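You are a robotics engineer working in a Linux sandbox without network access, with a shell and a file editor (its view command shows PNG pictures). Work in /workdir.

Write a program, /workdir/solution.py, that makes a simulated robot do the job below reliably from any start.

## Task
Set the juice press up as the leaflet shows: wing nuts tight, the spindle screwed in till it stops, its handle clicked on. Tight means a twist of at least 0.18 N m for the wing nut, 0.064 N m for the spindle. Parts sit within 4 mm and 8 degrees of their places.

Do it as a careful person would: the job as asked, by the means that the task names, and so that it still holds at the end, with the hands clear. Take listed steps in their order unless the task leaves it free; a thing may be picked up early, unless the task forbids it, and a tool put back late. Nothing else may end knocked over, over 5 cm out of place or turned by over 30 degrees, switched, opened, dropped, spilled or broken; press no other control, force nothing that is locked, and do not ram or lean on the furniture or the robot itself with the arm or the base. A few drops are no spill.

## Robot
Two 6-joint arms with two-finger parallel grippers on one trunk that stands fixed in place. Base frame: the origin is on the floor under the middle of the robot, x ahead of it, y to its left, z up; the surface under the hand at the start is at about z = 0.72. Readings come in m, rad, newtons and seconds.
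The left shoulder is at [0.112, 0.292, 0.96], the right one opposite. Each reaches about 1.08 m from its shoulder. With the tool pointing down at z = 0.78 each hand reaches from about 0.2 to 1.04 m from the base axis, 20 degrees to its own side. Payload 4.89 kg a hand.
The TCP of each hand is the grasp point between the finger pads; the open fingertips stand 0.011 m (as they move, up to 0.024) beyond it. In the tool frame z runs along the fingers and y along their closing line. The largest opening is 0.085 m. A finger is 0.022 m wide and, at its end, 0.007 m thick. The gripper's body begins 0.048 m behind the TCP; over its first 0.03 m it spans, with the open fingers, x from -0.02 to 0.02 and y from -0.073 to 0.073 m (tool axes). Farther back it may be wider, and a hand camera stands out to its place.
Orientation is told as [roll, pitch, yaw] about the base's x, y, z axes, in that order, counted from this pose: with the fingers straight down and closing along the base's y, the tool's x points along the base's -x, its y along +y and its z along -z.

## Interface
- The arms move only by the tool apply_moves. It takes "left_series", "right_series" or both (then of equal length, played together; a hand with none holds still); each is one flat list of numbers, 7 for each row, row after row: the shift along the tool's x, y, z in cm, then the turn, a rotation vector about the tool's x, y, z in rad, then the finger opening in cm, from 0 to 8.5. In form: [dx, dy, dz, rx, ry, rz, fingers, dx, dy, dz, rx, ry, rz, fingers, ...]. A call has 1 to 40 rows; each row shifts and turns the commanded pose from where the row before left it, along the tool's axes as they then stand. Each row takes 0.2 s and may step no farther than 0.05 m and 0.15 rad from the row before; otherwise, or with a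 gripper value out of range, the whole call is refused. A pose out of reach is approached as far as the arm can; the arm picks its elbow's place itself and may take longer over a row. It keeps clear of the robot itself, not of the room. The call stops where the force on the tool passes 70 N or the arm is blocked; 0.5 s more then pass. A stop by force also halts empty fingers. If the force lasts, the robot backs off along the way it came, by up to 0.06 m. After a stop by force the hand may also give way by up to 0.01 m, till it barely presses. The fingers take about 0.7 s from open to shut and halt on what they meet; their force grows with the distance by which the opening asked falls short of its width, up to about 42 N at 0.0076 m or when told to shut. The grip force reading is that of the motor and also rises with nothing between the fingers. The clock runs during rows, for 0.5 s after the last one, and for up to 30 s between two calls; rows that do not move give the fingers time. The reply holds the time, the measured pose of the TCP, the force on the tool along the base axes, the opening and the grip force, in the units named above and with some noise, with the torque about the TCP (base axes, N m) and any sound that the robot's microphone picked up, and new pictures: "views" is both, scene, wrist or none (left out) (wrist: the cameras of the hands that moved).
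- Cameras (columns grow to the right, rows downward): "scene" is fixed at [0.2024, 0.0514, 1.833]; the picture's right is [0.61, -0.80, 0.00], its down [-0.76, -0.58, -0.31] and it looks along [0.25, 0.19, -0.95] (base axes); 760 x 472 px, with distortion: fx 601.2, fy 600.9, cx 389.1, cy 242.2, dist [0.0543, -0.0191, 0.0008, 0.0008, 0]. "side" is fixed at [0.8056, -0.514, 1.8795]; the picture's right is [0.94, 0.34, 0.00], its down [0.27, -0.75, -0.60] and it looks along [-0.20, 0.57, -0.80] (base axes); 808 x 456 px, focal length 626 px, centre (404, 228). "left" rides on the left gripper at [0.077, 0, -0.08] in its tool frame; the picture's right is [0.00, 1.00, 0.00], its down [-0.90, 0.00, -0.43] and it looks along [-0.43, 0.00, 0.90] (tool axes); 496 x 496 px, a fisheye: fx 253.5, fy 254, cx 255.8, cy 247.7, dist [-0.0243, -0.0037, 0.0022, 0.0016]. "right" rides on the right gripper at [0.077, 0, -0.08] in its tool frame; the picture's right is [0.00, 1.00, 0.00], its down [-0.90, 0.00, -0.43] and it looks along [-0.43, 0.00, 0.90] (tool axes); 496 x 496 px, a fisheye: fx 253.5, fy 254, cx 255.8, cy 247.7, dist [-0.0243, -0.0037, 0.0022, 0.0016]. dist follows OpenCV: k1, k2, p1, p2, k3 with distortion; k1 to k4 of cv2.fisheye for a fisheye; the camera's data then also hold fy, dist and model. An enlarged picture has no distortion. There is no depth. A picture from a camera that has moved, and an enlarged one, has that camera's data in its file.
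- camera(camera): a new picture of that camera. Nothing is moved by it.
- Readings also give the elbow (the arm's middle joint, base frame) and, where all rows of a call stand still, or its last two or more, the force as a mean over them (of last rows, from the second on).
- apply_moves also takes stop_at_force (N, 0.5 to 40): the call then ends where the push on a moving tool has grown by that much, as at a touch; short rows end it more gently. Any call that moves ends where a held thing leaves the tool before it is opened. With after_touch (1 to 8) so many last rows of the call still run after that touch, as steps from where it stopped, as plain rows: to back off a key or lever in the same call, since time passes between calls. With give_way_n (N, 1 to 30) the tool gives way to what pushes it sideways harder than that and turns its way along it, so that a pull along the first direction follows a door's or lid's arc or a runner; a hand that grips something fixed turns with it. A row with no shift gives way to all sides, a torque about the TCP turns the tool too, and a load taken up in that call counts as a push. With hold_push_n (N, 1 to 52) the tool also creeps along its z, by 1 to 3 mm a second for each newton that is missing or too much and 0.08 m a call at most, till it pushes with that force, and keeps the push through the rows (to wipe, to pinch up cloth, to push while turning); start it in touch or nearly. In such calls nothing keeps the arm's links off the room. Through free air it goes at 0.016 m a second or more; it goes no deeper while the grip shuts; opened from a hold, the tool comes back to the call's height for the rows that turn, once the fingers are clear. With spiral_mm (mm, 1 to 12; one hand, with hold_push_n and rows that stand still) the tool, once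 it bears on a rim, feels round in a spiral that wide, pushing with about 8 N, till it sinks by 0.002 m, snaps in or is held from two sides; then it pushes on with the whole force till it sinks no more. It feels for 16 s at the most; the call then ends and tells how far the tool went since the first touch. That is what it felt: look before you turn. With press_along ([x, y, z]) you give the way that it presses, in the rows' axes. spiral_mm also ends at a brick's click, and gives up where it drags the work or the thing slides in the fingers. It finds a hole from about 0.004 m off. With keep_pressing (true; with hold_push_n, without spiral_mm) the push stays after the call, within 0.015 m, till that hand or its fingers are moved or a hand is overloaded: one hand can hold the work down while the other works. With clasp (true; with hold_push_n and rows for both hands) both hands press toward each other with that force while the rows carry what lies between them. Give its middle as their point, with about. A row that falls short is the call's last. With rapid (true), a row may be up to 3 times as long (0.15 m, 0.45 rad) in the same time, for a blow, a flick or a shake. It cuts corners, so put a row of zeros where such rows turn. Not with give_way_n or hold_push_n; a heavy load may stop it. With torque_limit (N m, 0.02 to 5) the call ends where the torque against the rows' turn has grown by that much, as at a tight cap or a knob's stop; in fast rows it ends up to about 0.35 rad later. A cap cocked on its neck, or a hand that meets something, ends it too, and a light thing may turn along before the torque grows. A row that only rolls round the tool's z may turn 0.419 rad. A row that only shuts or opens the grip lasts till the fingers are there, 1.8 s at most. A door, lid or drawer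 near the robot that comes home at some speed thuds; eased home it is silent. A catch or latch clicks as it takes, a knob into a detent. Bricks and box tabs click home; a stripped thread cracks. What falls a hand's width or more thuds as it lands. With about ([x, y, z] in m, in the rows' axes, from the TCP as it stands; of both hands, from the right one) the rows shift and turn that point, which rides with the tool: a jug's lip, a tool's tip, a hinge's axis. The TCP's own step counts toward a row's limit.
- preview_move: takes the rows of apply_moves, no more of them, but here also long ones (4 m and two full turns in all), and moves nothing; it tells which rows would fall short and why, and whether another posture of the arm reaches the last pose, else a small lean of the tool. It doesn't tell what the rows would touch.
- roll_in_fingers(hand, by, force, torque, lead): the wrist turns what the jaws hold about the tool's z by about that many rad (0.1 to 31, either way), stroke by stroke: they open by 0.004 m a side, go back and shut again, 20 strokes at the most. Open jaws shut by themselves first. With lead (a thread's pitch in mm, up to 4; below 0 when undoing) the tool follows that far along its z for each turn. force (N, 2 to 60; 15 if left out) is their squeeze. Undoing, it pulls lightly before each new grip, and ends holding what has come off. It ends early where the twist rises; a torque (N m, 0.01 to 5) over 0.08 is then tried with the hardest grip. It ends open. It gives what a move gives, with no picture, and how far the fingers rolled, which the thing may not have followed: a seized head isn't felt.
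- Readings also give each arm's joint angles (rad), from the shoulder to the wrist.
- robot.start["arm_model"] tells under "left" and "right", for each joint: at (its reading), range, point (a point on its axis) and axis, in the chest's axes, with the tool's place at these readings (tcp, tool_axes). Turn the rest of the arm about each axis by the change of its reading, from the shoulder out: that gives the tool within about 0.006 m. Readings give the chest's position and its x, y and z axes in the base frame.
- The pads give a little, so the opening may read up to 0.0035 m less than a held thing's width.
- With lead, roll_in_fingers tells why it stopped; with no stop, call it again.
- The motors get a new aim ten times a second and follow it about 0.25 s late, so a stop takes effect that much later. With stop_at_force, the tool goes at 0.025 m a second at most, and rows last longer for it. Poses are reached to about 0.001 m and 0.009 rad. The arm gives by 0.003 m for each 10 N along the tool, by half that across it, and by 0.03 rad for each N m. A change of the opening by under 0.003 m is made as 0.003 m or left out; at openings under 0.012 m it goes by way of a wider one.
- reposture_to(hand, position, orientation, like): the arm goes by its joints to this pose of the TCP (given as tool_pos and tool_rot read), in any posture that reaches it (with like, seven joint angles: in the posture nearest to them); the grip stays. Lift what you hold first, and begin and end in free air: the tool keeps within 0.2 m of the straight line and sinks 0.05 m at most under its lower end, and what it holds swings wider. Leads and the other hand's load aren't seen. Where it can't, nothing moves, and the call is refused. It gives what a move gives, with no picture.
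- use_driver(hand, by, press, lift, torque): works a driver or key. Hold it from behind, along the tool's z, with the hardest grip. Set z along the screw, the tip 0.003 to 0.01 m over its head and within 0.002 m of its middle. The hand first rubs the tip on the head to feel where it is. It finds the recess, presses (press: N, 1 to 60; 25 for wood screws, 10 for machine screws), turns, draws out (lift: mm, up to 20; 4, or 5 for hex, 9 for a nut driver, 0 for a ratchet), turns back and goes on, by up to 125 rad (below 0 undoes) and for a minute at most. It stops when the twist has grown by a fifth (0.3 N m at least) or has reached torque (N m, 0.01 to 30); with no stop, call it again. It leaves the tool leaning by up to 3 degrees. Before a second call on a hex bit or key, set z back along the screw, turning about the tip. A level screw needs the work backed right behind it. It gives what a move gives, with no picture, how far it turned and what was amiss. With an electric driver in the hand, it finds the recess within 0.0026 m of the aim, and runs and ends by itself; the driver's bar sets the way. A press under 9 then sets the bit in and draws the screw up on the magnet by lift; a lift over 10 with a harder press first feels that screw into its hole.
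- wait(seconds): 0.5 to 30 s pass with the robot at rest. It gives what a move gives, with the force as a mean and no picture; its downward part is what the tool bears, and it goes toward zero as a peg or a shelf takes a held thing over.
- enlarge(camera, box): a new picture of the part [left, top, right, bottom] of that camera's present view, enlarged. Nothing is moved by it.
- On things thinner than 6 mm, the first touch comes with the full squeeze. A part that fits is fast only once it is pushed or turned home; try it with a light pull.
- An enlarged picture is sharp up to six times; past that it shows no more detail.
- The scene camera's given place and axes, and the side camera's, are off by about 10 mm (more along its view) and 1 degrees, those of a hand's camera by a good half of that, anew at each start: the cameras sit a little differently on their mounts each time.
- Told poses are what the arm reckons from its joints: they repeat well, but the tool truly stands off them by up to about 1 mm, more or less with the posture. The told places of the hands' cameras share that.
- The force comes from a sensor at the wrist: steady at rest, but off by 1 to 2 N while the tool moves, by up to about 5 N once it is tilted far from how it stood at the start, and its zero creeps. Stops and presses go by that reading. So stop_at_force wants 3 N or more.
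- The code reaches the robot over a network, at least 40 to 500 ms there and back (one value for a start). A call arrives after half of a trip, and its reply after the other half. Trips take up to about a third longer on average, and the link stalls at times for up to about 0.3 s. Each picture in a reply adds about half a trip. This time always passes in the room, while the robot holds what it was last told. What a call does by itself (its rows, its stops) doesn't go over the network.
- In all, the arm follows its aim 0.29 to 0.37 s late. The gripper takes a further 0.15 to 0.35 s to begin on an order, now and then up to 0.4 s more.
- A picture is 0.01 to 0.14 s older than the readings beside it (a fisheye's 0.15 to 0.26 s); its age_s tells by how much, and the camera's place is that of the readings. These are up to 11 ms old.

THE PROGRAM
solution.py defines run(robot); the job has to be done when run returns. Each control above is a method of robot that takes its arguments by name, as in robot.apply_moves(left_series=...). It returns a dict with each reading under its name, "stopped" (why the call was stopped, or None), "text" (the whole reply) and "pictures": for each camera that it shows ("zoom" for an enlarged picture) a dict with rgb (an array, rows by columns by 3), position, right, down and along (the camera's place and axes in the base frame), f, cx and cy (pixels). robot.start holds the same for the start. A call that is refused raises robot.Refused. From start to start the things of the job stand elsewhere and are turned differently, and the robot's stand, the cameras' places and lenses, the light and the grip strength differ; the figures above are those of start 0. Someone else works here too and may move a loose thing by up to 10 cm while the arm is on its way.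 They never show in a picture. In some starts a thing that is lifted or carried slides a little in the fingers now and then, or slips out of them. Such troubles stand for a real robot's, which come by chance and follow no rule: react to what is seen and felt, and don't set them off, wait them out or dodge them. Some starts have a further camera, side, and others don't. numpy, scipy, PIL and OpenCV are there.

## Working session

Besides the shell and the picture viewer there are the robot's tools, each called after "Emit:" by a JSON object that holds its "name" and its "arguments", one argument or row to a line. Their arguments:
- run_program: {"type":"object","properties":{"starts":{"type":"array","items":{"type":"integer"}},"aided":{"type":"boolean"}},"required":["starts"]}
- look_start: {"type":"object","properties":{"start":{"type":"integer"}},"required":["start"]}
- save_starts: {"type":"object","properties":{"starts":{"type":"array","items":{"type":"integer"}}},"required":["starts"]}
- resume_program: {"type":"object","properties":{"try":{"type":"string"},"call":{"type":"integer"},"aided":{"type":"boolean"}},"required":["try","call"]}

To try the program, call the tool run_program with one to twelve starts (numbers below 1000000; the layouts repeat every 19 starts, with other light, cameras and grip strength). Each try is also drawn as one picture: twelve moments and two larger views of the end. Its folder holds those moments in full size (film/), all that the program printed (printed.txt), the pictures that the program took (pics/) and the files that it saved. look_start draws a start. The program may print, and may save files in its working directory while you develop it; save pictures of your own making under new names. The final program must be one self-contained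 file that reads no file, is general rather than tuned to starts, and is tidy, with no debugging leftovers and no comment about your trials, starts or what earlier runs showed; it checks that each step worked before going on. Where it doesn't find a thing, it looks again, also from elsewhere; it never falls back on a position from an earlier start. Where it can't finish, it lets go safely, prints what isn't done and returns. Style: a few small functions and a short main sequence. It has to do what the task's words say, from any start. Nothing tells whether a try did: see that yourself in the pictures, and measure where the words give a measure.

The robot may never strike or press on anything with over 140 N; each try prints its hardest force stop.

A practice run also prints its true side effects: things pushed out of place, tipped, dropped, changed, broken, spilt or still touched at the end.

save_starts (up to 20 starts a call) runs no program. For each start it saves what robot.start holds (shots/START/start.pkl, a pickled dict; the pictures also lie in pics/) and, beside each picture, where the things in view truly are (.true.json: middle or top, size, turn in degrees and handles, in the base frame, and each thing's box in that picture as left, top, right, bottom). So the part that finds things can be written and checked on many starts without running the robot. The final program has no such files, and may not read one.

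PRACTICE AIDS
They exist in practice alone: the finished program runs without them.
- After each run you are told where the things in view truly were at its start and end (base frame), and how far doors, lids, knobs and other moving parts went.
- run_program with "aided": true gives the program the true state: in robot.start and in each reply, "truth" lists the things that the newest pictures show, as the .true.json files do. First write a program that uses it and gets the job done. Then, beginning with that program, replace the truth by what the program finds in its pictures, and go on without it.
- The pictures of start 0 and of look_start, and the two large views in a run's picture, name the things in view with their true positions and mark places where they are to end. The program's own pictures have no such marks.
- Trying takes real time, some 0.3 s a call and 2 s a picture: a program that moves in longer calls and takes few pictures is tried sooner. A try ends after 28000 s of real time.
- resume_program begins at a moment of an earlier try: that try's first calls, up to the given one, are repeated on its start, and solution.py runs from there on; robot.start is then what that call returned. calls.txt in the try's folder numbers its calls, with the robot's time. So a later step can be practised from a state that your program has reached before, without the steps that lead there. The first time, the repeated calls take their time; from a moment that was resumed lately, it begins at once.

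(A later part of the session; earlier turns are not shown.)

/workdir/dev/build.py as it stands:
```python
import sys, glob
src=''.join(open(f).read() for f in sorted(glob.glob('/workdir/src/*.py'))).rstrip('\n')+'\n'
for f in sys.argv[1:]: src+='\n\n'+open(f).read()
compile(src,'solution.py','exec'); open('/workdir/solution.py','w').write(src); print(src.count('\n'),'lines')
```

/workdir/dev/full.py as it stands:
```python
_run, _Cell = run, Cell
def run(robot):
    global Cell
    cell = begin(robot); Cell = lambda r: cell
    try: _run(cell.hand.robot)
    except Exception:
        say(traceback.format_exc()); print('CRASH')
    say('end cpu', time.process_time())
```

```bash
cd /workdir; for d in runs/030_*; do echo "== $d"; grep -h "TUMBLE\|TROUBLE\|find pan\|put_aside\|approach Grip(w10\|DONE pan" $d/notes.txt | sed -E 's/^\[([0-9]+) [0-9]+s\] +/\1 /; s/ cpu.*//' | cut -c1-75 | paste -sd'|' | cut -c1-1000; done
```

```text
== runs/030_start89
26 find pan <-3.3,191.8,0.4 l0.0 y-9> 0.597|41 TUMBLED pan <-317.7,165.2,74.7 l120.8 y149>|46 find pan <-384.3,195.3,-0.6 l0.0 y-15> 0.771|50 find pan <-384.1,195.1,0.1 l0.0 y-15> 0.768|65 TUMBLED pan <-301.1,240.1,92.1 l121.8 y0>|70 find pan <-249.8,331.5,-0.0 l0.0 y6> 0.808|74 find pan <-249.8,331.6,-0.2 l0.0 y6> 0.779|87 TUMBLE FAILED pan the pan slid in the fingers|94 find pan <-249.2,327.4,-0.8 l0.0 y12> 0.739|120 find pan <-249.1,326.6,-0.2 l0.0 y11> 0.778|130 carry TROUBLE there is no free way for the arm|132 carry TROUBLE there is no free way for the arm|134 carry TROUBLE there is no free way for the arm|136 carry TROUBLE there is no free way for the arm|138 carry TROUBLE there is no free way for the arm|138 do TROUBLE the pan could not be fitted
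== runs/030_start91
22 NOT TUMBLED pan|48 find pan <87.9,265.4,0.1 l0.0 y90> 0.764|67 do DONE pan
== runs/030_start92
26 find pan <46.8,180.3,-0.7 l0.0 y6> 0.629|39 TUMBLE FAILED pan the pan slid in the fingers|46 find pan <49.3,176.4,-1.0 l0.0 y11> 0.751|46 NOT TUMBLED pan|72 find pan <50.2,175.0,-0.1 l0.0 y11> 0.715|89 do DONE pan
== runs/030_start96
22 NOT TUMBLED pan|48 find pan <88.7,187.0,0.4 l0.0 y-5> 0.775|65 do DONE pan
== runs/030_start97
26 find pan <73.5,172.2,0.3 l0.0 y-6> 0.672|39 TUMBLE FAILED pan the pan slid in the fingers|46 find pan <67.8,172.9,0.2 l0.0 y-13> 0.6|46 NOT TUMBLED pan|74 find pan <67.7,172.7,0.4 l0.0 y-13> 0.595|91 do DONE pan
== runs/030_start98
114 search TROUBLE the washer was not found|118 find pan <29.8,178.6,0.1 l0.0 y172> 0.741|131 TUMBLE FAILED pan the pan slid in the fingers|138 find pan <33.2,175.0,0.2 l0.0 y167> 0.789|142 find pan <33.3,175.2,0.5 l0.0 y168> 0.786|155 TUMBLE FAILED pan the pan slid in the fingers|162 find pan <26.3,176.8,0.4 l0.0 y175> 0.767|166 find pan <26.4,176.8,0.4 l0.0 y175> 0.76|182 TUMBLED pan <-358.8,-201.2,76.4 l122.2 y91>|187 find pan <-397.7,-204.9,-0.0 l0.0 y121> 0.747|213 find pan <-397.5,-204.9,-0.0 l0.0 y121> 0.825|230 do DONE pan
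```

```bash
cd /workdir; export OMP_NUM_THREADS=1 OPENBLAS_NUM_THREADS=1; python dev/build.py dev/hooks.py dev/full.py; wc -l src/*.py solution.py; ls runs 2>/dev/null | tail -3; ls | head -40
```

```text
1913 lines
    25 src/00_head.py
   171 src/10_geom.py
   131 src/20_models.py
   181 src/30_view.py
   103 src/40_find.py
   147 src/50_hand.py
   170 src/60_cell.py
   243 src/70_survey.py
   185 src/80_grips.py
   164 src/85_handle.py
    96 src/87_fasten.py
   190 src/90_steps.py
  1913 solution.py
  3719 total
030_start96
030_start97
030_start98
all_truth.txt
dev
pics
runs
shots
solution.py
src
start0
```

```bash
cd /workdir; cat src/60_cell.py
```

```text
# ---------------------------------------------------------------- the workplace

TURNS = [spin(Z, a) @ spin(Y, tilt) @ spin(Z, yaw - a) @ DOWN for tilt in (0, 13, 26, 39, 52)
         for a in range(0, 360 if tilt else 1, 30) for yaw in range(0, 360, 30)]
# The least gap round the hand, the least from the forearm's axis, and the most spare opening (mm).
Margins = collections.namedtuple('Margins', 'hand arm spare')
ROOMY, TIGHT = Margins(0.6 * MM, 56 * MM, 85), Margins(-1.5 * MM, 47 * MM, 6)
SIDESTEPS = [np.eye(4), pose(0.03 * Z), *[pose(put(spin(Z, a), reach * X + 0.005 * Z))
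                                          for reach in (0.02, 0.04, 0.07, 0.12) for a in range(0, 360, 45)]]


def cheapest(offers, surcharge, limit=np.inf):
    """Of (cost, item) offers, the one under a limit that is cheapest once a slow surcharge is added."""
    choice = None
    for cost, item in sorted(offers, key=lambda offer: offer[0]):
        if cost >= limit:
            break
        extra, result = surcharge(item, limit - cost)
        if cost + extra < limit:
            limit, choice = cost + extra, result
    return limit, choice


class Part:
    """A thing and its pose, if known.

    hold is its pose in the tool frame while it is held, and tried are the grips tried on it.
    It is lost from a fall until it is seen again.
    """

    def __init__(self, model):
        self.model, self.T, self.hold, self.tried = model, None, None, []
        self.seated = self.lost = False

    @property
    def middle(self):
        return put(self.T, self.model.middle)

    @property
    def fallen(self):
        return self.T is not None and lean(self.T) > 60

    @property
    def rests(self):
        """The turns in which it may lie, the nearest to its present one first."""
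        return sorted(self.model.rests, key=lambda rest: abs(lean(rest) - lean(self.T)))


class Cell:
    """All that is known to stand on the bench, and the ways of the working hand among it."""

    def __init__(self, robot):
        self.left, self.right = Hand(robot, 'left'), Hand(robot, 'right')
        self.hand, self.held, self.margins = self.left, None, ROOMY
        self.parts = [Part(model) for model in (
            FRAME, BOARD, BEAM, PAN, BASKET, PLATE, BEAKER, DISC, SPINDLE, HANDLE, NUT, NUT, WASHER, WASHER)]
        self.frame, self.board = self.parts[:2]

    @property
    def table(self):
        return self.frame.T[2, 3]

    def loose(self, *without):
        """The parts that are still to be fitted."""
        return [part for part in self.parts[2:] if not part.seated and part not in without]

    def things(self, *without):
        """Models and poses of all that stands about."""
        things = [(p.model, p.T) for p in self.parts if p.T is not None and p not in (self.held, *without)]
        return things if self.frame.T is None else [(BENCH, self.frame.T), *things]

    def bench_room(self, points):
        """How far points over the table are from its front edge and from the fixed things on it."""
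        points = put(inv(self.frame.T), points)
        return np.min([points[:, 0] - TABLE_EDGE * MM, *[s.distance(points) for s in BENCH.solids[1:]]], axis=0)

    def parking(self, hand):
        """Where a hand waits while the other one works."""
        return pose((0.36, -0.48 if hand is self.right else self.frame.T[1, 3] + 0.1, 1.3)) @ DOWN

    def room(self, T, opening, *without):
        """Gaps round the open hand at a tool pose; negative if the arm cannot go there."""
        if not self.hand.reachable(T):
            return np.array([-1.0])
        idle = self.right if self.hand is self.left else self.left
        things, arm = [*self.things(*without), (IDLE_HAND, self.parking(idle))], self.hand.forearm(T)
        if any(model.distance(at, arm).min() < self.margins.arm for model, at in things
               if at[2, 3] + 2 * model.radius > arm[:, 2].min() - self.margins.arm):
            return np.array([-1.0])
        return gaps(gripper(round(opening)), T, things)

    def clearance(self, T, gap, load):
        """The least gap round the hand, and round its load of (part, hold) pairs, at a tool pose."""
        parts = [part for part, _ in load]
        return min([self.room(T, gap, *parts).min(),
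                    *[gaps(part.model, T @ hold, self.things(part)).min() for part, hold in load]])

    def clear(self, A, B, need, gap, load):
        return all(self.clearance(T, gap, load) >= need for T in self.hand.leg(A, B, 0.012 if need < FAR else 0.03))

    def way_out(self, T, gap, load):
        """A pose beside a tool pose, or that pose, from which the way up is clear; None if there is none."""
        need = np.clip(self.clearance(T, gap, load) - MM, -5 * MM, 1.5 * MM)
        for aside in (shift @ T for shift in SIDESTEPS):
            top = self.hand.within_reach(raised(aside, max(self.table + 0.3 - aside[2, 3], 0.05)))
            if self.clear(T, aside, need, gap, load) and self.clear(aside, top, need, gap, load):
                return aside

    def route(self, B):
        """Waypoints to a tool pose: straight if that is clear, else up, across and down."""
        hand, floor = self.hand, self.table + 0.12
        A, shape = hand.aim, (hand.gap, [(self.held, self.held.hold)] if self.held else [])
        near = min(A[2, 3], B[2, 3]) > floor or np.linalg.norm((A - B)[:2, 3]) < 0.1
        if near and self.clear(A, B, max(min(self.clearance(T, *shape) for T in (A, B)) - MM, MM), *shape):
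            return [B]
        ends = [self.way_out(T, *shape) for T in (A, B)]
        tops = max(A[2, 3], B[2, 3], floor + 0.02) + np.arange(0, 0.32, 0.03)
        for need, top in itertools.product((FAR, 4 * MM, MM), tops):
            over = [hand.within_reach(raised(T, top - T[2, 3])) for T in ends if T is not None]
            for way, last_need in self.crossings(*over, need) if len(over) == 2 else ():
                needs = [need] * (len(way) - 1) + [last_need]
                if all(self.clear(*leg, least, *shape) for leg, least in zip(itertools.pairwise([way[0], *way]), needs)):
                    return [ends[0], *way, ends[1], B]
        raise Trouble('there is no free way for the arm')

    def crossings(self, A, B, need):
        """Level ways between two poses, with the gap for their last leg: straight, in between the posts, or round."""
        yield [A, B], need
        x, y, z = (B @ self.held.hold - self.frame.T)[:3, 3] if self.held else Z
        if np.hypot(x, y) < 0.01 and z < POST_TOP * MM:
            front = pose(-0.16 * self.frame.T[:3, 0]) @ B
            for corners in ([], [pose(X * (front - A)[0, 3]) @ A]):
                yield [A, *corners, front, B], min(need, 10 * MM)
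        home = pose((0.45, self.frame.T[1, 3] - 0.2 + 0.1 * self.hand.side, A[2, 3])) @ DOWN
        yield [A, self.hand.rolled(home, 0), B], need

    def travel(self, B):
        """Goes to a tool pose; slowly and by feel while a part that fell may stand anywhere."""
        care = {'stop_at_force': 12} if any(part.lost for part in self.parts) else {}
        stopped = self.hand.move(*self.route(B), **care)
        if not stopped and 3 * MM < apart(self.hand.T, B)[0] < 0.03:
            stopped = self.hand.move(B, **care)
        if stopped or apart(self.hand.T, B)[0] > 5 * MM:
            raise Trouble(f'the arm did not arrive: {stopped}')

    def hidden(self, part, eye):
        """The share of a part that other things hide from an eye."""
        points = put(part.T, part.model.skin[part.model.skin @ part.T[2, :3] > part.model.middle @ part.T[2, :3] - 2 * MM])
        return np.mean(np.any([model.hides(T, points, eye) for model, T in self.things(part)], axis=0))

    def view(self, point, radius, distance, wish, part=None, earlier=()):
        """Pictures a point from a free pose, turned about as wished, with a new and open view of a part."""
        def surcharge(turn, limit):
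            sight = put(turn, SIGHT)
            T = pose(point - put(turn, CAMERA + distance * SIGHT)) @ turn
            cost = sum(20 * max(0.45 - np.linalg.norm(sight - unit(point - view.eye)), 0) for view in earlier)
            if part and cost < limit:
                cost += 8 * self.hidden(part, point - distance * sight)
            free = cost < limit and all(self.room(T, gap).min() >= FAR for gap in (85, self.hand.gap))
            return cost if free else np.inf, T

        T = cheapest([(apart(turn, wish)[1] + 2 * np.linalg.norm(put(turn, SIGHT) - put(wish, SIGHT)), turn)
                      for turn in (wish, *TURNS) if put(turn, SIGHT)[2] < -0.6], surcharge)[1]
        if T is None:
            raise Trouble('there is no free place to look from')
        self.travel(T)
        self.hand.spread(85)
        return self.hand.look(point, radius)
```

```bash
cd /workdir; cat src/70_survey.py src/80_grips.py
```

```text
# ---------------------------------------------------------------- finding the press and its parts

def freedom(across, up, tilt, yaw):
    """How far a pose may be off, from mm and degrees."""
    return np.r_[np.array([across, across, up]) * MM, np.radians([tilt, tilt, yaw])]


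def best(fits):
    return max(fits, key=lambda found: found[1], default=(None, 0))


def park(cell, hand):
    """Takes a hand out of the other's way."""
    home = cell.parking(hand)
    if hand.move(*(cell.route(home) if hand is cell.hand else [home])):
        raise Trouble(f'the {hand.name} arm could not be moved aside')


def work_with(cell, hand):
    """Changes hands; a camera that is used for the first time is calibrated on the frame."""
    if hand is not cell.hand:
        park(cell, cell.hand)
        cell.hand = hand
    if not hand.lens.error[:3, 3].any():
        calibrate(cell, scan(cell, FRAME_VIEWS), freedom(0.3, 0.3, 0, 0.1))


def find_frame(cell):
    """Looks over the table, from several places if need be, for the press frame."""
    hand = cell.hand
    for x, y, yaw in ((0.45, 0.22, 0), (0.55, 0.1, 20), (0.45, 0.0, -20), (0.65, 0.25, 0)):
        hand.move(pose((x, y, 1.16)) @ gaze(yaw, 15))
        ahead = np.array([x + 0.2, y, 0.72])
        for T in distinct(FRAME, matches(FRAME, np.eye(4), [hand.look(ahead, 1)], ahead, 0.35, [ahead[2]])):
            view, base = hand.look(put(T, FRAME.middle), 0.24), pose(FRAME.solids[0].middle)
            T, score = best(fit(FRAME, T @ base @ spin(Z, turn) @ inv(base), [view], freedom(25, 10, 1, 8),
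                                np.array([20, 12, 8, 5, 3, 2, 1]) * MM) for turn in range(0, 360, 90))
            if score > 0.3:
                cell.frame.T = level(T)
                return view
    raise Trouble('the press frame was not found')


# Point in the frame, radius and distance (mm), then the yaw and slant of the gaze (degrees).
WIDE_VIEWS = [((-20, 0, 90), 190, 370, -80, 30), ((-200, 180, 0), 240, 460, 0, 5),
              ((-20, 0, 90), 170, 330, 0, 48), ((-200, -190, 0), 240, 460, 0, 5),
              ((0, -230, 0), 240, 460, 45, 5), ((-20, 0, 90), 200, 450, 90, 35),
              ((-20, 0, 90), 190, 330, 155, 5), ((20, 190, 0), 240, 460, 70, 10)]
FRAME_VIEWS = [((-20, 0, 90), 170, 330, 10, 45), ((-40, -120, 40), 240, 420, 40, 25),
               ((-20, 0, 90), 170, 330, 90, 45), ((-20, -60, 60), 220, 360, 140, 25)]


def scan(cell, views=WIDE_VIEWS):
    return [cell.view(put(cell.frame.T, np.array(at) * MM), radius * MM, distance * MM, gaze(yaw, slant))
            for at, radius, distance, yaw, slant in views]


def calibrate(cell, views, slack):
    """Finds the camera's error on its mount from the frame and the open pads; returns the frame's pose."""
    hand, others = cell.hand, cell.things(cell.frame)[1:]
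    pads = [hand.look(put(hand.T, np.array([0, y, -0.008])), 0.04) for y in (-0.046, 0.046)]
    pads[0].cover = pads[1].cover = []
    T = fit(FRAME, cell.frame.T, views, slack, narrowing(10, 1), others, freedom(8, 8, 1, 1))[0]
    merit = fit(OPEN_PADS, pads[0].tool, pads, np.zeros(6), narrowing(5, 0.25), (), freedom(4, 4, 0, 0))[1]
    T, score = fit(FRAME, T, views, slack, narrowing(3), others, freedom(0, 0, 0.5, 0.5))
    if min(score, merit) < 0.3:
        hand.lens.error = np.eye(4)
        raise Trouble(f'the {hand.name} camera could not be calibrated')
    return T


def survey(cell):
    """Finds the frame, calibrates the left camera on it, and notes where the parts lie."""
    park(cell, cell.right)
    views = [find_frame(cell), *scan(cell)]
    cell.frame.T = calibrate(cell, views, freedom(15, 10, 0, 3))
    take_stock(cell, views[1:], cell.parts[1:])


def take_stock(cell, views, parts):
    """Notes where parts lie on the table; what the wide views leave in doubt is looked at closely."""
    for part in parts:
        part.T, score = likeliest(cell, part, spot(cell, part, views, put(cell.frame.T, -0.11 * X), 0.38), views)
        if score < 0.38 and part is not cell.board and not verified(cell, part, part.T):
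            with contextlib.suppress(Trouble):
                search(cell, part, None)


OTHER_TURNS = {BOARD: [(0, 0, 180)], BEAM: [(25, 0, 0), (-25, 0, 0), (0, 10, 0), (0, -10, 0)],
               NUT: [(30, 0, 0), (-30, 0, 0), (0, 0, 30), (0, 0, -30), (0, 25, 0), (0, -25, 0)]}


def narrowing(first, last=0.5):
    """Search widths from first down to last mm."""
    return np.geomspace(first, last, int(np.log(first / last) / 0.45) + 2) * MM


def refit(model, T, views, others):
    """Fits a part that lies near a pose, from other heights and turns too while the fit is poor."""
    views = [view for view in views if view.shows(view.project(put(T, model.middle)), -30)]
    slack, fits = np.clip(model.radius / MM / 5, 4, 10), []
    turns = OTHER_TURNS.get(model, [(25, 0, 0), (-25, 0, 0), (0, 25, 0), (0, -25, 0)])
    starts = [(0, (0, 0, 0)), *[(0, turn) for turn in turns], (8, (0, 0, 0)), (-8, (0, 0, 0))]
    for i, (rise, turn) in enumerate(starts + starts[1:] if views else ()):
        if i == len(starts):
            T = best(fits)[0]
        back = np.mean([unit(view.eye - T[:3, 3]) for view in views], axis=0)
        at = nudge(model, T, np.r_[back * rise * MM, T[:3, :3] @ np.radians(turn)])
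        at, score = fit(model, at, views, freedom(slack, slack, 10, 10), narrowing(slack, 2), others)
        if model is PAN and score > 0.3 and len(views) > 1:
            at = best(fit(SPOUT, at @ spin(Z, a), views, freedom(0, 0, 0, 4), [2 * MM], [(PAN, at @ spin(Z, a)), *others])
                      for a in range(0, 360, 6))[0]
        at, score = fit(model, at, views, freedom(3, 3, 5, 5), narrowing(1.3), others)
        taken = any(other is model and np.linalg.norm(put(at, model.middle) - put(there, model.middle)) < model.radius / 2
                    for other, there in others)
        fits.append((at, 0 if taken else score))
        if not (0.15 if i < len(turns) else 0.3) < best(fits)[1] < 0.58:
            break
    return best(fits)


def steadied(cell, part, T, score, views):
    """A fitted pose, stood level on the table, the board or the frame's base if the views allow that."""
    under = np.array([[*T[:2, 3], cell.table + 4 * MM]])
    floor = cell.table + max([0, *[model.solids[0].corners[:, 2].max() for model, at in cell.things(part)
                                   if model in (FRAME, BOARD) and model.distance(at, under) < 0]])
    if lean(T) > 7 or abs(T[2, 3] - floor) > 4 * MM:
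        return T
    top = pose(2 * part.model.middle)
    flat = level(T @ top) @ inv(top)
    flat, merit = fit(part.model, raised(flat, floor - flat[2, 3]), views, freedom(3, 0.5, 0, 3), narrowing(1.3), cell.things(part)[1:])
    return flat if merit > 0.8 * score else T


def oddness(cell, part, T):
    """A cost for a pose that lies inside fixed things or hangs in the air."""
    sunk = max(-gaps(part.model, T, cell.things(part, *cell.loose())[1:]).min(),
               cell.table - put(T, part.model.corners)[:, 2].min())
    aloft = gaps(part.model, T, cell.things(part)).min()
    return 0.02 * max(sunk / MM - 3, 0) + 0.008 * max(aloft / MM - 3, 0)


def evidence(cell, part, T, score, views):
    """How much speaks for a fitted pose: the more edges it explains, the better."""
    shown = sum(Trace(part.model, T, view, MM, cell.things(part)[1:]).weight.sum() for view in views)
    return (score - 0.2 - oddness(cell, part, T)) * np.sqrt(shown)


def spot(cell, part, views, middle, half, heights=(0, 8, 17)):
    """Fits of a part in an area of the views, at some heights (mm) over the table."""
    model, others, fits = part.model, cell.things(part)[1:], []
    floors = cell.table + np.array(heights) * MM
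    for rest in model.rests if part.lost or part.fallen or model in (BEAM, NUT) else model.rests[:1]:
        found = [(T, match - oddness(cell, part, T)) for T, match in matches(model, rest, views, middle, half, floors, others)[:90]
                 if cell.bench_room(np.array([put(T, model.middle)])) > 5 * MM]
        fits += [refit(model, T, views, others) for T in distinct(model, found)]
    return fits


def likeliest(cell, part, fits, views):
    """Of some fits, the one with the most evidence, and its score."""
    fits = [(T, score) for T, score in fits if score > 0.2 and any(abs(lean(T) - lean(rest)) < 50 for rest in part.model.rests)]
    if not fits:
        return None, 0
    T, score = max(fits, key=lambda found: evidence(cell, part, *found, views))
    return steadied(cell, part, T, score, views), score - oddness(cell, part, T)


def recheck(cell, part, views):
    """Refits a part near where it was; False if the newest view does not show it there."""
    others, height = cell.things(part)[1:], (put(part.T, part.model.corners)[:, 2].min() - cell.table) / MM
    fits = [refit(part.model, part.T, views, others)]
    if fits[0][1] < 0.58 or part.lost:
        fits += spot(cell, part, views, part.middle, 0.015, height + np.array([-8, 0, 8]))
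    T, score = likeliest(cell, part, fits, views)
    least = 0.5 if part.model is WASHER else 0.39
    if score < least or fit(part.model, T, views[-1:], freedom(0.3, 0.3, 0.3, 0.3), [0.7 * MM], others)[1] < least:
        return False
    part.T = T
    return True


def close_looks(cell, part):
    """Two close views of a part, from different sides; a fallen basket is looked into, to tell its ends apart."""
    x, y, _ = -part.T[:3, 2] if part.model is BASKET and part.fallen else np.cross(cell.hand.T[:3, 1], Z)
    heading, views = np.degrees(np.arctan2(y, x)), []
    for slant in (0, 32):
        views.append(cell.view(part.middle, part.model.radius + 0.05, 0.27 + part.model.radius / 2,
                               gaze(heading, slant), part, views))
    return views


def verified(cell, part, T):
    """Close views of a part if it does lie near a pose; else None, and its pose is forgotten."""
    part.T = T
    if T is not None:
        views = close_looks(cell, part)
        if recheck(cell, part, views):
            return views
    part.T = None


def wide_looks(cell, last):
    """Areas to search, as (views, middle, half the width): round a last pose, the table, then it bit by bit."""
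    def area(middle):
        return [cell.view(middle, 0.19, 0.4, gaze(yaw, slant)) for yaw, slant in ((0, 0), (40, 25))], middle, 0.15

    if last is not None:
        yield area(np.r_[last[:2, 3], cell.table])
    yield scan(cell), put(cell.frame.T, -0.11 * X), 0.38
    for x, y in itertools.product((-0.3, -0.07, 0.16), (-0.25, 0, 0.25)):
        yield area(put(cell.frame.T, np.array([x, y, 0])))


def sightings(cell, part, views, middle, half):
    """Where a part most likely lies in an area, on the table and on the press; the better one first."""
    finds = [spot(cell, part, views, middle, half)]
    if np.linalg.norm((middle - cell.frame.middle)[:2]) < half + 0.1:
        top = max([cell.table + 0.075, *[p.T[2, 3] + 2 * p.model.middle[2] for p in cell.parts if p.seated]])
        finds.append(spot(cell, part, views, cell.frame.middle, 0.11, np.arange(BASE_TOP, (top - cell.table) / MM + 10, 12.5)))
    return sorted((likeliest(cell, part, fits, views) for fits in finds), key=lambda found: -found[1])


def search(cell, part, last):
    """Looks for a part, first round where it was last; returns close views of it."""
    for area in wide_looks(cell, last):
        for T, _ in sightings(cell, part, *area):
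            if close := verified(cell, part, T):
                return close
    raise Trouble(f'the {part.model.name} was not found')


def find(cell, part):
    """Brings the poses of a part and of its neighbours up to date; returns close views of it."""
    last = part.T
    views = verified(cell, part, last) or search(cell, part, last)
    part.lost = False
    for other in cell.loose(part):
        if other.T is not None and all(view.shows(view.project(other.middle), 20) for view in views):
            recheck(cell, other, views)
    return views


# ---------------------------------------------------------------- choosing grips

HOVER, LIFT, LET_GO, SPINDLE_HEAD = 0.06, 0.02, 6, 28
Grip = collections.namedtuple('Grip', 'T width opening cost')
ROUND, HALVES = [spin(Z, a) for a in range(0, 360, 15)], [np.eye(4), spin(Z, 180)]
ACROSS, TILTS = [spin(Z, 90), spin(Z, -90)], (0, 12, -12, 24, -24, 35, -35, 45, -45)


def grips(frames, width, bites, tilts=TILTS, shifts=(0,), spare=14, cost=0):
    """Grips that close along the y of some frames in a part; the tips go a bite (mm) past them."""
    return [Grip(frame @ DOWN @ spin(Y, tilt) @ pose(np.array([shift, 0, bite - fingertip(width)]) * MM),
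                 width, width + spare, cost + 0.5 * rank ** 2 + abs(shift) / 12)
            for frame in frames for tilt in tilts for shift in shifts for rank, bite in enumerate(bites)]


def around(turns, x=0, y=0, z=0):
    """Frames at a point (mm), turned about the part's axis, and turned round if it is off that axis."""
    return [turn @ pose(np.array([x, y, z]) * MM) @ half for turn in turns for half in (HALVES if x or y else HALVES[:1])]


def wing_grips(z, slope, cost):
    """Grips across both wings of the nut, at a height (mm) and askew by some degrees."""
    frame = pose(z * MM * Z) @ spin(Y, slope)
    x, _, aside = put(inv(frame), np.vstack([NUT.corners, NUT.edges[:, :3]])).T
    x = x[abs(aside) < 11 * MM]
    frames = [half @ frame @ pose(X * (x.min() + x.max()) / 2) @ turn for half in HALVES for turn in ACROSS]
    tilts = (0, 15, 30, *range(45, 140, 9), 150, 180) if z > 10 else range(72, 110, 9)
    shifts = (0, *either_way(3, 6)) if z > 10 else (0,)
    return grips(frames[:4 if slope else 2], np.ptp(x) / MM, (6.5, 4.5, 3), either_way(*tilts), shifts, 10, cost)


def end_grips(length, bites, tilts=TILTS, askew=(0,)):
    """Grips that close along the axis of a part, over some of its length (mm)."""
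    frames = [pose(length / 2 * MM * Z) @ spin(X, a + b) @ half for a in (90, -90) for b in askew for half in HALVES]
    return grips(frames, length, bites, tilts, (0, *either_way(4, 8)), 10, 4 + max(askew) / 12)


def bar_grips(x, width, cost):
    frames = [frame @ spin(X, a) for frame in around(HALVES, x=x, z=10) for a in (0, *either_way(15, 30, 45, 60, 75))]
    return grips(frames, width, (6, 3), (0, *either_way(20, 40)), spare=10, cost=cost)


def either_way(*angles):
    return [side * angle for angle in angles for side in (1, -1)]


GRIPS = {
    BEAKER: grips(around(ROUND, z=28), 43, (10, 5), (*TILTS, *either_way(55, 70, 90, 110, 135)))
            + end_grips(42.4, (-2, -8), range(-90, 90, 15)),
    PAN: grips(around(ROUND, y=52.6, z=16), 4, (9, 4), spare=16)
         + grips(around(HALVES[:1], x=-66, z=8.8), 10.4, (4, 2), either_way(118, 135, 150, 170), (0, 2, -2)),
    DISC: grips(around(ROUND, z=5), 60, (3.2, 0.5), spare=12),
    BASKET: grips(around(ROUND, y=42.8, z=68), 4, (7, 3), spare=16)
            + grips(around(ROUND, y=42.8, z=66), 5, (8, 5), either_way(45, 60), (7, -7), 16),
    PLATE: grips(around(ROUND, z=21), 24, (10, 5, 2), (*TILTS, 52, -52))
           + grips([frame @ spin(X, -90) @ half for frame in around(ROUND, y=34, z=4)[::2] for half in HALVES], 8, (8, 4), (0,))
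           + grips(around(ROUND, z=4), 80, (8,), either_way(105, 120, 140, 160), spare=5, cost=2),
    BEAM: [grip for x in (0, 15, 30, 45) for grip in grips(around(HALVES, x=x, z=8), 28, (5, 2, -1), cost=x / 15)]
          + grips(around(ROUND, z=22), 26, (4.5, 2.5), spare=10, cost=2)
          + grips(around(ACROSS, z=22), 26, (6, 4), either_way(58, 70), (8, -8), 10, 2)
          + grips([frame @ spin(X, 90) @ half for frame in around(HALVES, x=27, y=9, z=8) for half in HALVES], 16, (6, 3), cost=2),
    WASHER: grips(around(ROUND, z=1.6), 24, (3.4, 0.7), TILTS[:7], (0, 5, -5, 8, -8), 12),
    NUT: wing_grips(14, 0, 0) + wing_grips(12.5, 29, 4) + end_grips(21, (6.5, 4.5)) + end_grips(12, (-3, -4.5))
         + [grip for z in (3, 1) for slope in (10, 20) for grip in wing_grips(z, slope, 4)]
         + end_grips(12, (-3, -4.5), askew=(12, -12)),
    SPINDLE: grips(around(ROUND, z=93), 28, (9, 5), (*TILTS, *either_way(6, 55, 70, 90)))
             + grips(around(ROUND, z=66), 11, (5, 2), either_way(60, 72, 90), cost=2)
             + grips(around(ROUND, z=40), 11, (3, 0.5), either_way(60, 72, 90), cost=4),
    HANDLE: [grip for a in (0, 20, -20)
             for grip in grips(around([h @ spin(Z, a) for h in HALVES], z=9), 26, (7, 4, 1), cost=abs(a) / 10)]
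            + grips(around(HALVES, z=9), 26, (4, 2), either_way(118, 128, 138, 150, 170), (0, 4, -4))
            + bar_grips(26.5, 9.5, 4) + bar_grips(46.2, 15.4, 6),
}


def backed(T, distance, part=None):
    """A tool pose drawn up in the plane of the pads, or along the fingers where a part overhangs its grip."""
    overhung = part and part.model in (BASKET, PLATE) and part.fallen
    return pose(distance * (-T[:3, 2] if overhung else unit(Z - T[2, 1] * T[:3, 1]))) @ T


def awkwardness(T, arm, roll):
    """A cost for bringing the arm, from a roll of its wrist, to a tool pose; inf if it cannot work there."""
    if lean(T @ DOWN) > 80 or not arm.reachable(T) or not arm.reachable(backed(T, HOVER)):
        return np.inf
    cramped = 0.31 - arm.posture(T)[0][0, 0]
    return ((lean(T @ DOWN) / 30) ** 2 + 30 * max(arm.overreach(T) + 0.02, 0) + 60 * max(cramped, 0)
            + max(abs(arm.roll(T)) - 2.4, 0) + abs(arm.roll(T) - roll) / 5)


def tightness(T, cell, part, shut, opening, least):
    """A cost for how hemmed in the hand is on its way to a tool pose; inf if it does not fit."""
    cost = 0
    for distance, gap in ((0, shut), (4 * MM, opening), (20 * MM, opening), (40 * MM, opening), (HOVER, opening)):
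        room = cell.room(backed(T, distance, part), gap, part)
        if room.min() < least:
            return np.inf
        cost += (np.clip(1 - room / (7 * MM), 0, 1) ** 2).sum() * (distance > 0) + max(ROOMY.hand - room.min(), 0) / MM
    return cost


def loose_gap(part, width):
    """The opening (mm) with which the fingers come up past a part from a grip of some width."""
    return max(width, SPINDLE_HEAD if part.model is SPINDLE else 0) + LET_GO


def best_goal(cell, part, grip, goals, limit, known, least=ROOMY.hand):
    """The cost and the pose of the goal at which a part in this grip is set down best."""
    def once(function, T, *more):
        key = function, (T.round(4) + 0).tobytes()
        if key not in known:
            known[key] = function(T, *more)
        return known[key]

    offers = [(cost + 0.6 * once(awkwardness, goal @ grip.T, cell.hand, 0), goal) for cost, goal in goals]
    return cheapest(offers, lambda goal, _: (
        once(tightness, goal @ grip.T, cell, part, grip.width, loose_gap(part, grip.width), least), goal), limit)


def lift_for(cell, part):
    """The shift that takes a part off a post, out of a socket or from under a ledge; None if it is pinned down."""
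    def gap(shift, *without):
        return gaps(part.model, pose(shift) @ part.T, cell.things(part, *without)).min()

    def squeeze(shift, *without):
        return min(gap(0 * Z), 0) - min(gap(share * shift, *without) for share in (0.35, 0.7, 1))

    lift = next((h * Z for h in LIFT * np.arange(1, 3, 0.5) if gap(h * Z) > 4 * MM), LIFT * Z)
    if squeeze(LIFT * Z, *cell.loose()) > MM:
        lift = min([lift, *[put(turn, LIFT * X + 6 * MM * Z) for turn in ROUND[::2]]], key=squeeze)
    return pose(lift) if squeeze(LIFT * unit(lift)) < 2.5 * MM else None


def plan(cell, part, goals):
    """The cheapest grip with room for the hand both where the part lies and at one of the goals; its cost first."""
    def surcharge(grip, limit):
        T = part.T @ grip.T
        cost = tightness(T, cell, part, grip.width, grip.opening, cell.margins.hand)
        if cost >= limit or gaps(jaws(round(grip.opening)), T, [(part.model, part.T)]).min() < MM:
            return np.inf, None
        rest, goal = best_goal(cell, part, grip, goals, limit - cost, known)
        if (goal is None or cell.way_out(backed(T, HOVER, part), grip.opening, []) is None
                or cell.way_out(lift @ T, grip.width, [(part, inv(grip.T))]) is None):
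            return np.inf, None
        return cost + rest, grip

    roll, lift, known = cell.hand.roll(cell.hand.aim), lift_for(cell, part), {}
    if lift is None:
        return np.inf, None
    return cheapest([(grip.cost + awkwardness(part.T @ grip.T, cell.hand, roll)
                      + 2 * sum(np.sum(grip.T[:3, :3] * T[:3, :3]) > 2.8 for T in part.tried),
                      grip._replace(opening=min(grip.opening, grip.width + cell.margins.spare)))
                     for grip in GRIPS[part.model] if lean(goals[0][1] @ grip.T @ DOWN) < 80], surcharge)


def effort(cell, hand, part, T, goals):
    """What it would cost a hand to take a part from a pose to one of the goals; inf if it cannot."""
    actual, (cell.hand, part.T) = (cell.hand, part.T), (hand, T)
    cost = plan(cell, part, goals)[0] if goals else np.inf
    cell.hand, part.T = actual
    return cost


def free_places(cell, part, rest):
    """Poses, with costs, in which a part can be put down for a while: on the bare table, or in its socket."""
    model, F = part.model, cell.frame.T
    if model is SPINDLE and lean(rest) == 0:
        vacant = cell.board.T is not None and (part is cell.held or part.fallen)
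        return [(0, cell.board.T @ pose(SOCKET) @ turn) for turn in ROUND if vacant]
    spots = put(F, np.array([(x, y, 0.004) for x in np.arange(-0.37, 0.1, 0.02) for y in np.arange(-0.32, 0.3, 0.02)]))
    others, places = cell.things(part)[1:], []
    room = np.min([cell.bench_room(spots), *[other.distance(T, spots) for other, T in others]], axis=0)
    cost = (2 * np.linalg.norm(spots - part.middle, axis=1) + 5 * np.maximum(spots[:, 0] - F[0, 3] + 0.2, 0)
            + 20 * np.maximum(0.08 + model.radius - room, 0) + np.where(room < min(model.radius, 0.055) + FAR, np.inf, 0))
    while len(places) < 48 and np.isfinite(cost.min()):
        at = pose(spots[cost.argmin()] * [1, 1, 0])
        tool = raised(at, cell.table) @ DOWN
        usable = cell.left.overreach(tool) < -0.1 and cell.room(raised(tool, 0.06), 60, part).min() > 0
        poses = [at @ resting(model, turn @ rest, cell.table + MM) for turn in ROUND[::2] if usable]
        places += [(cost.min(), T) for T in poses
                   if min(cell.bench_room(put(T, model.corners)).min(), *gaps(model, T, others)) >= FAR]
        cost[np.linalg.norm(spots[:, :2] - at[:2, 3], axis=1) < (0.07 if usable else 0.01)] = np.inf
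    return places
```

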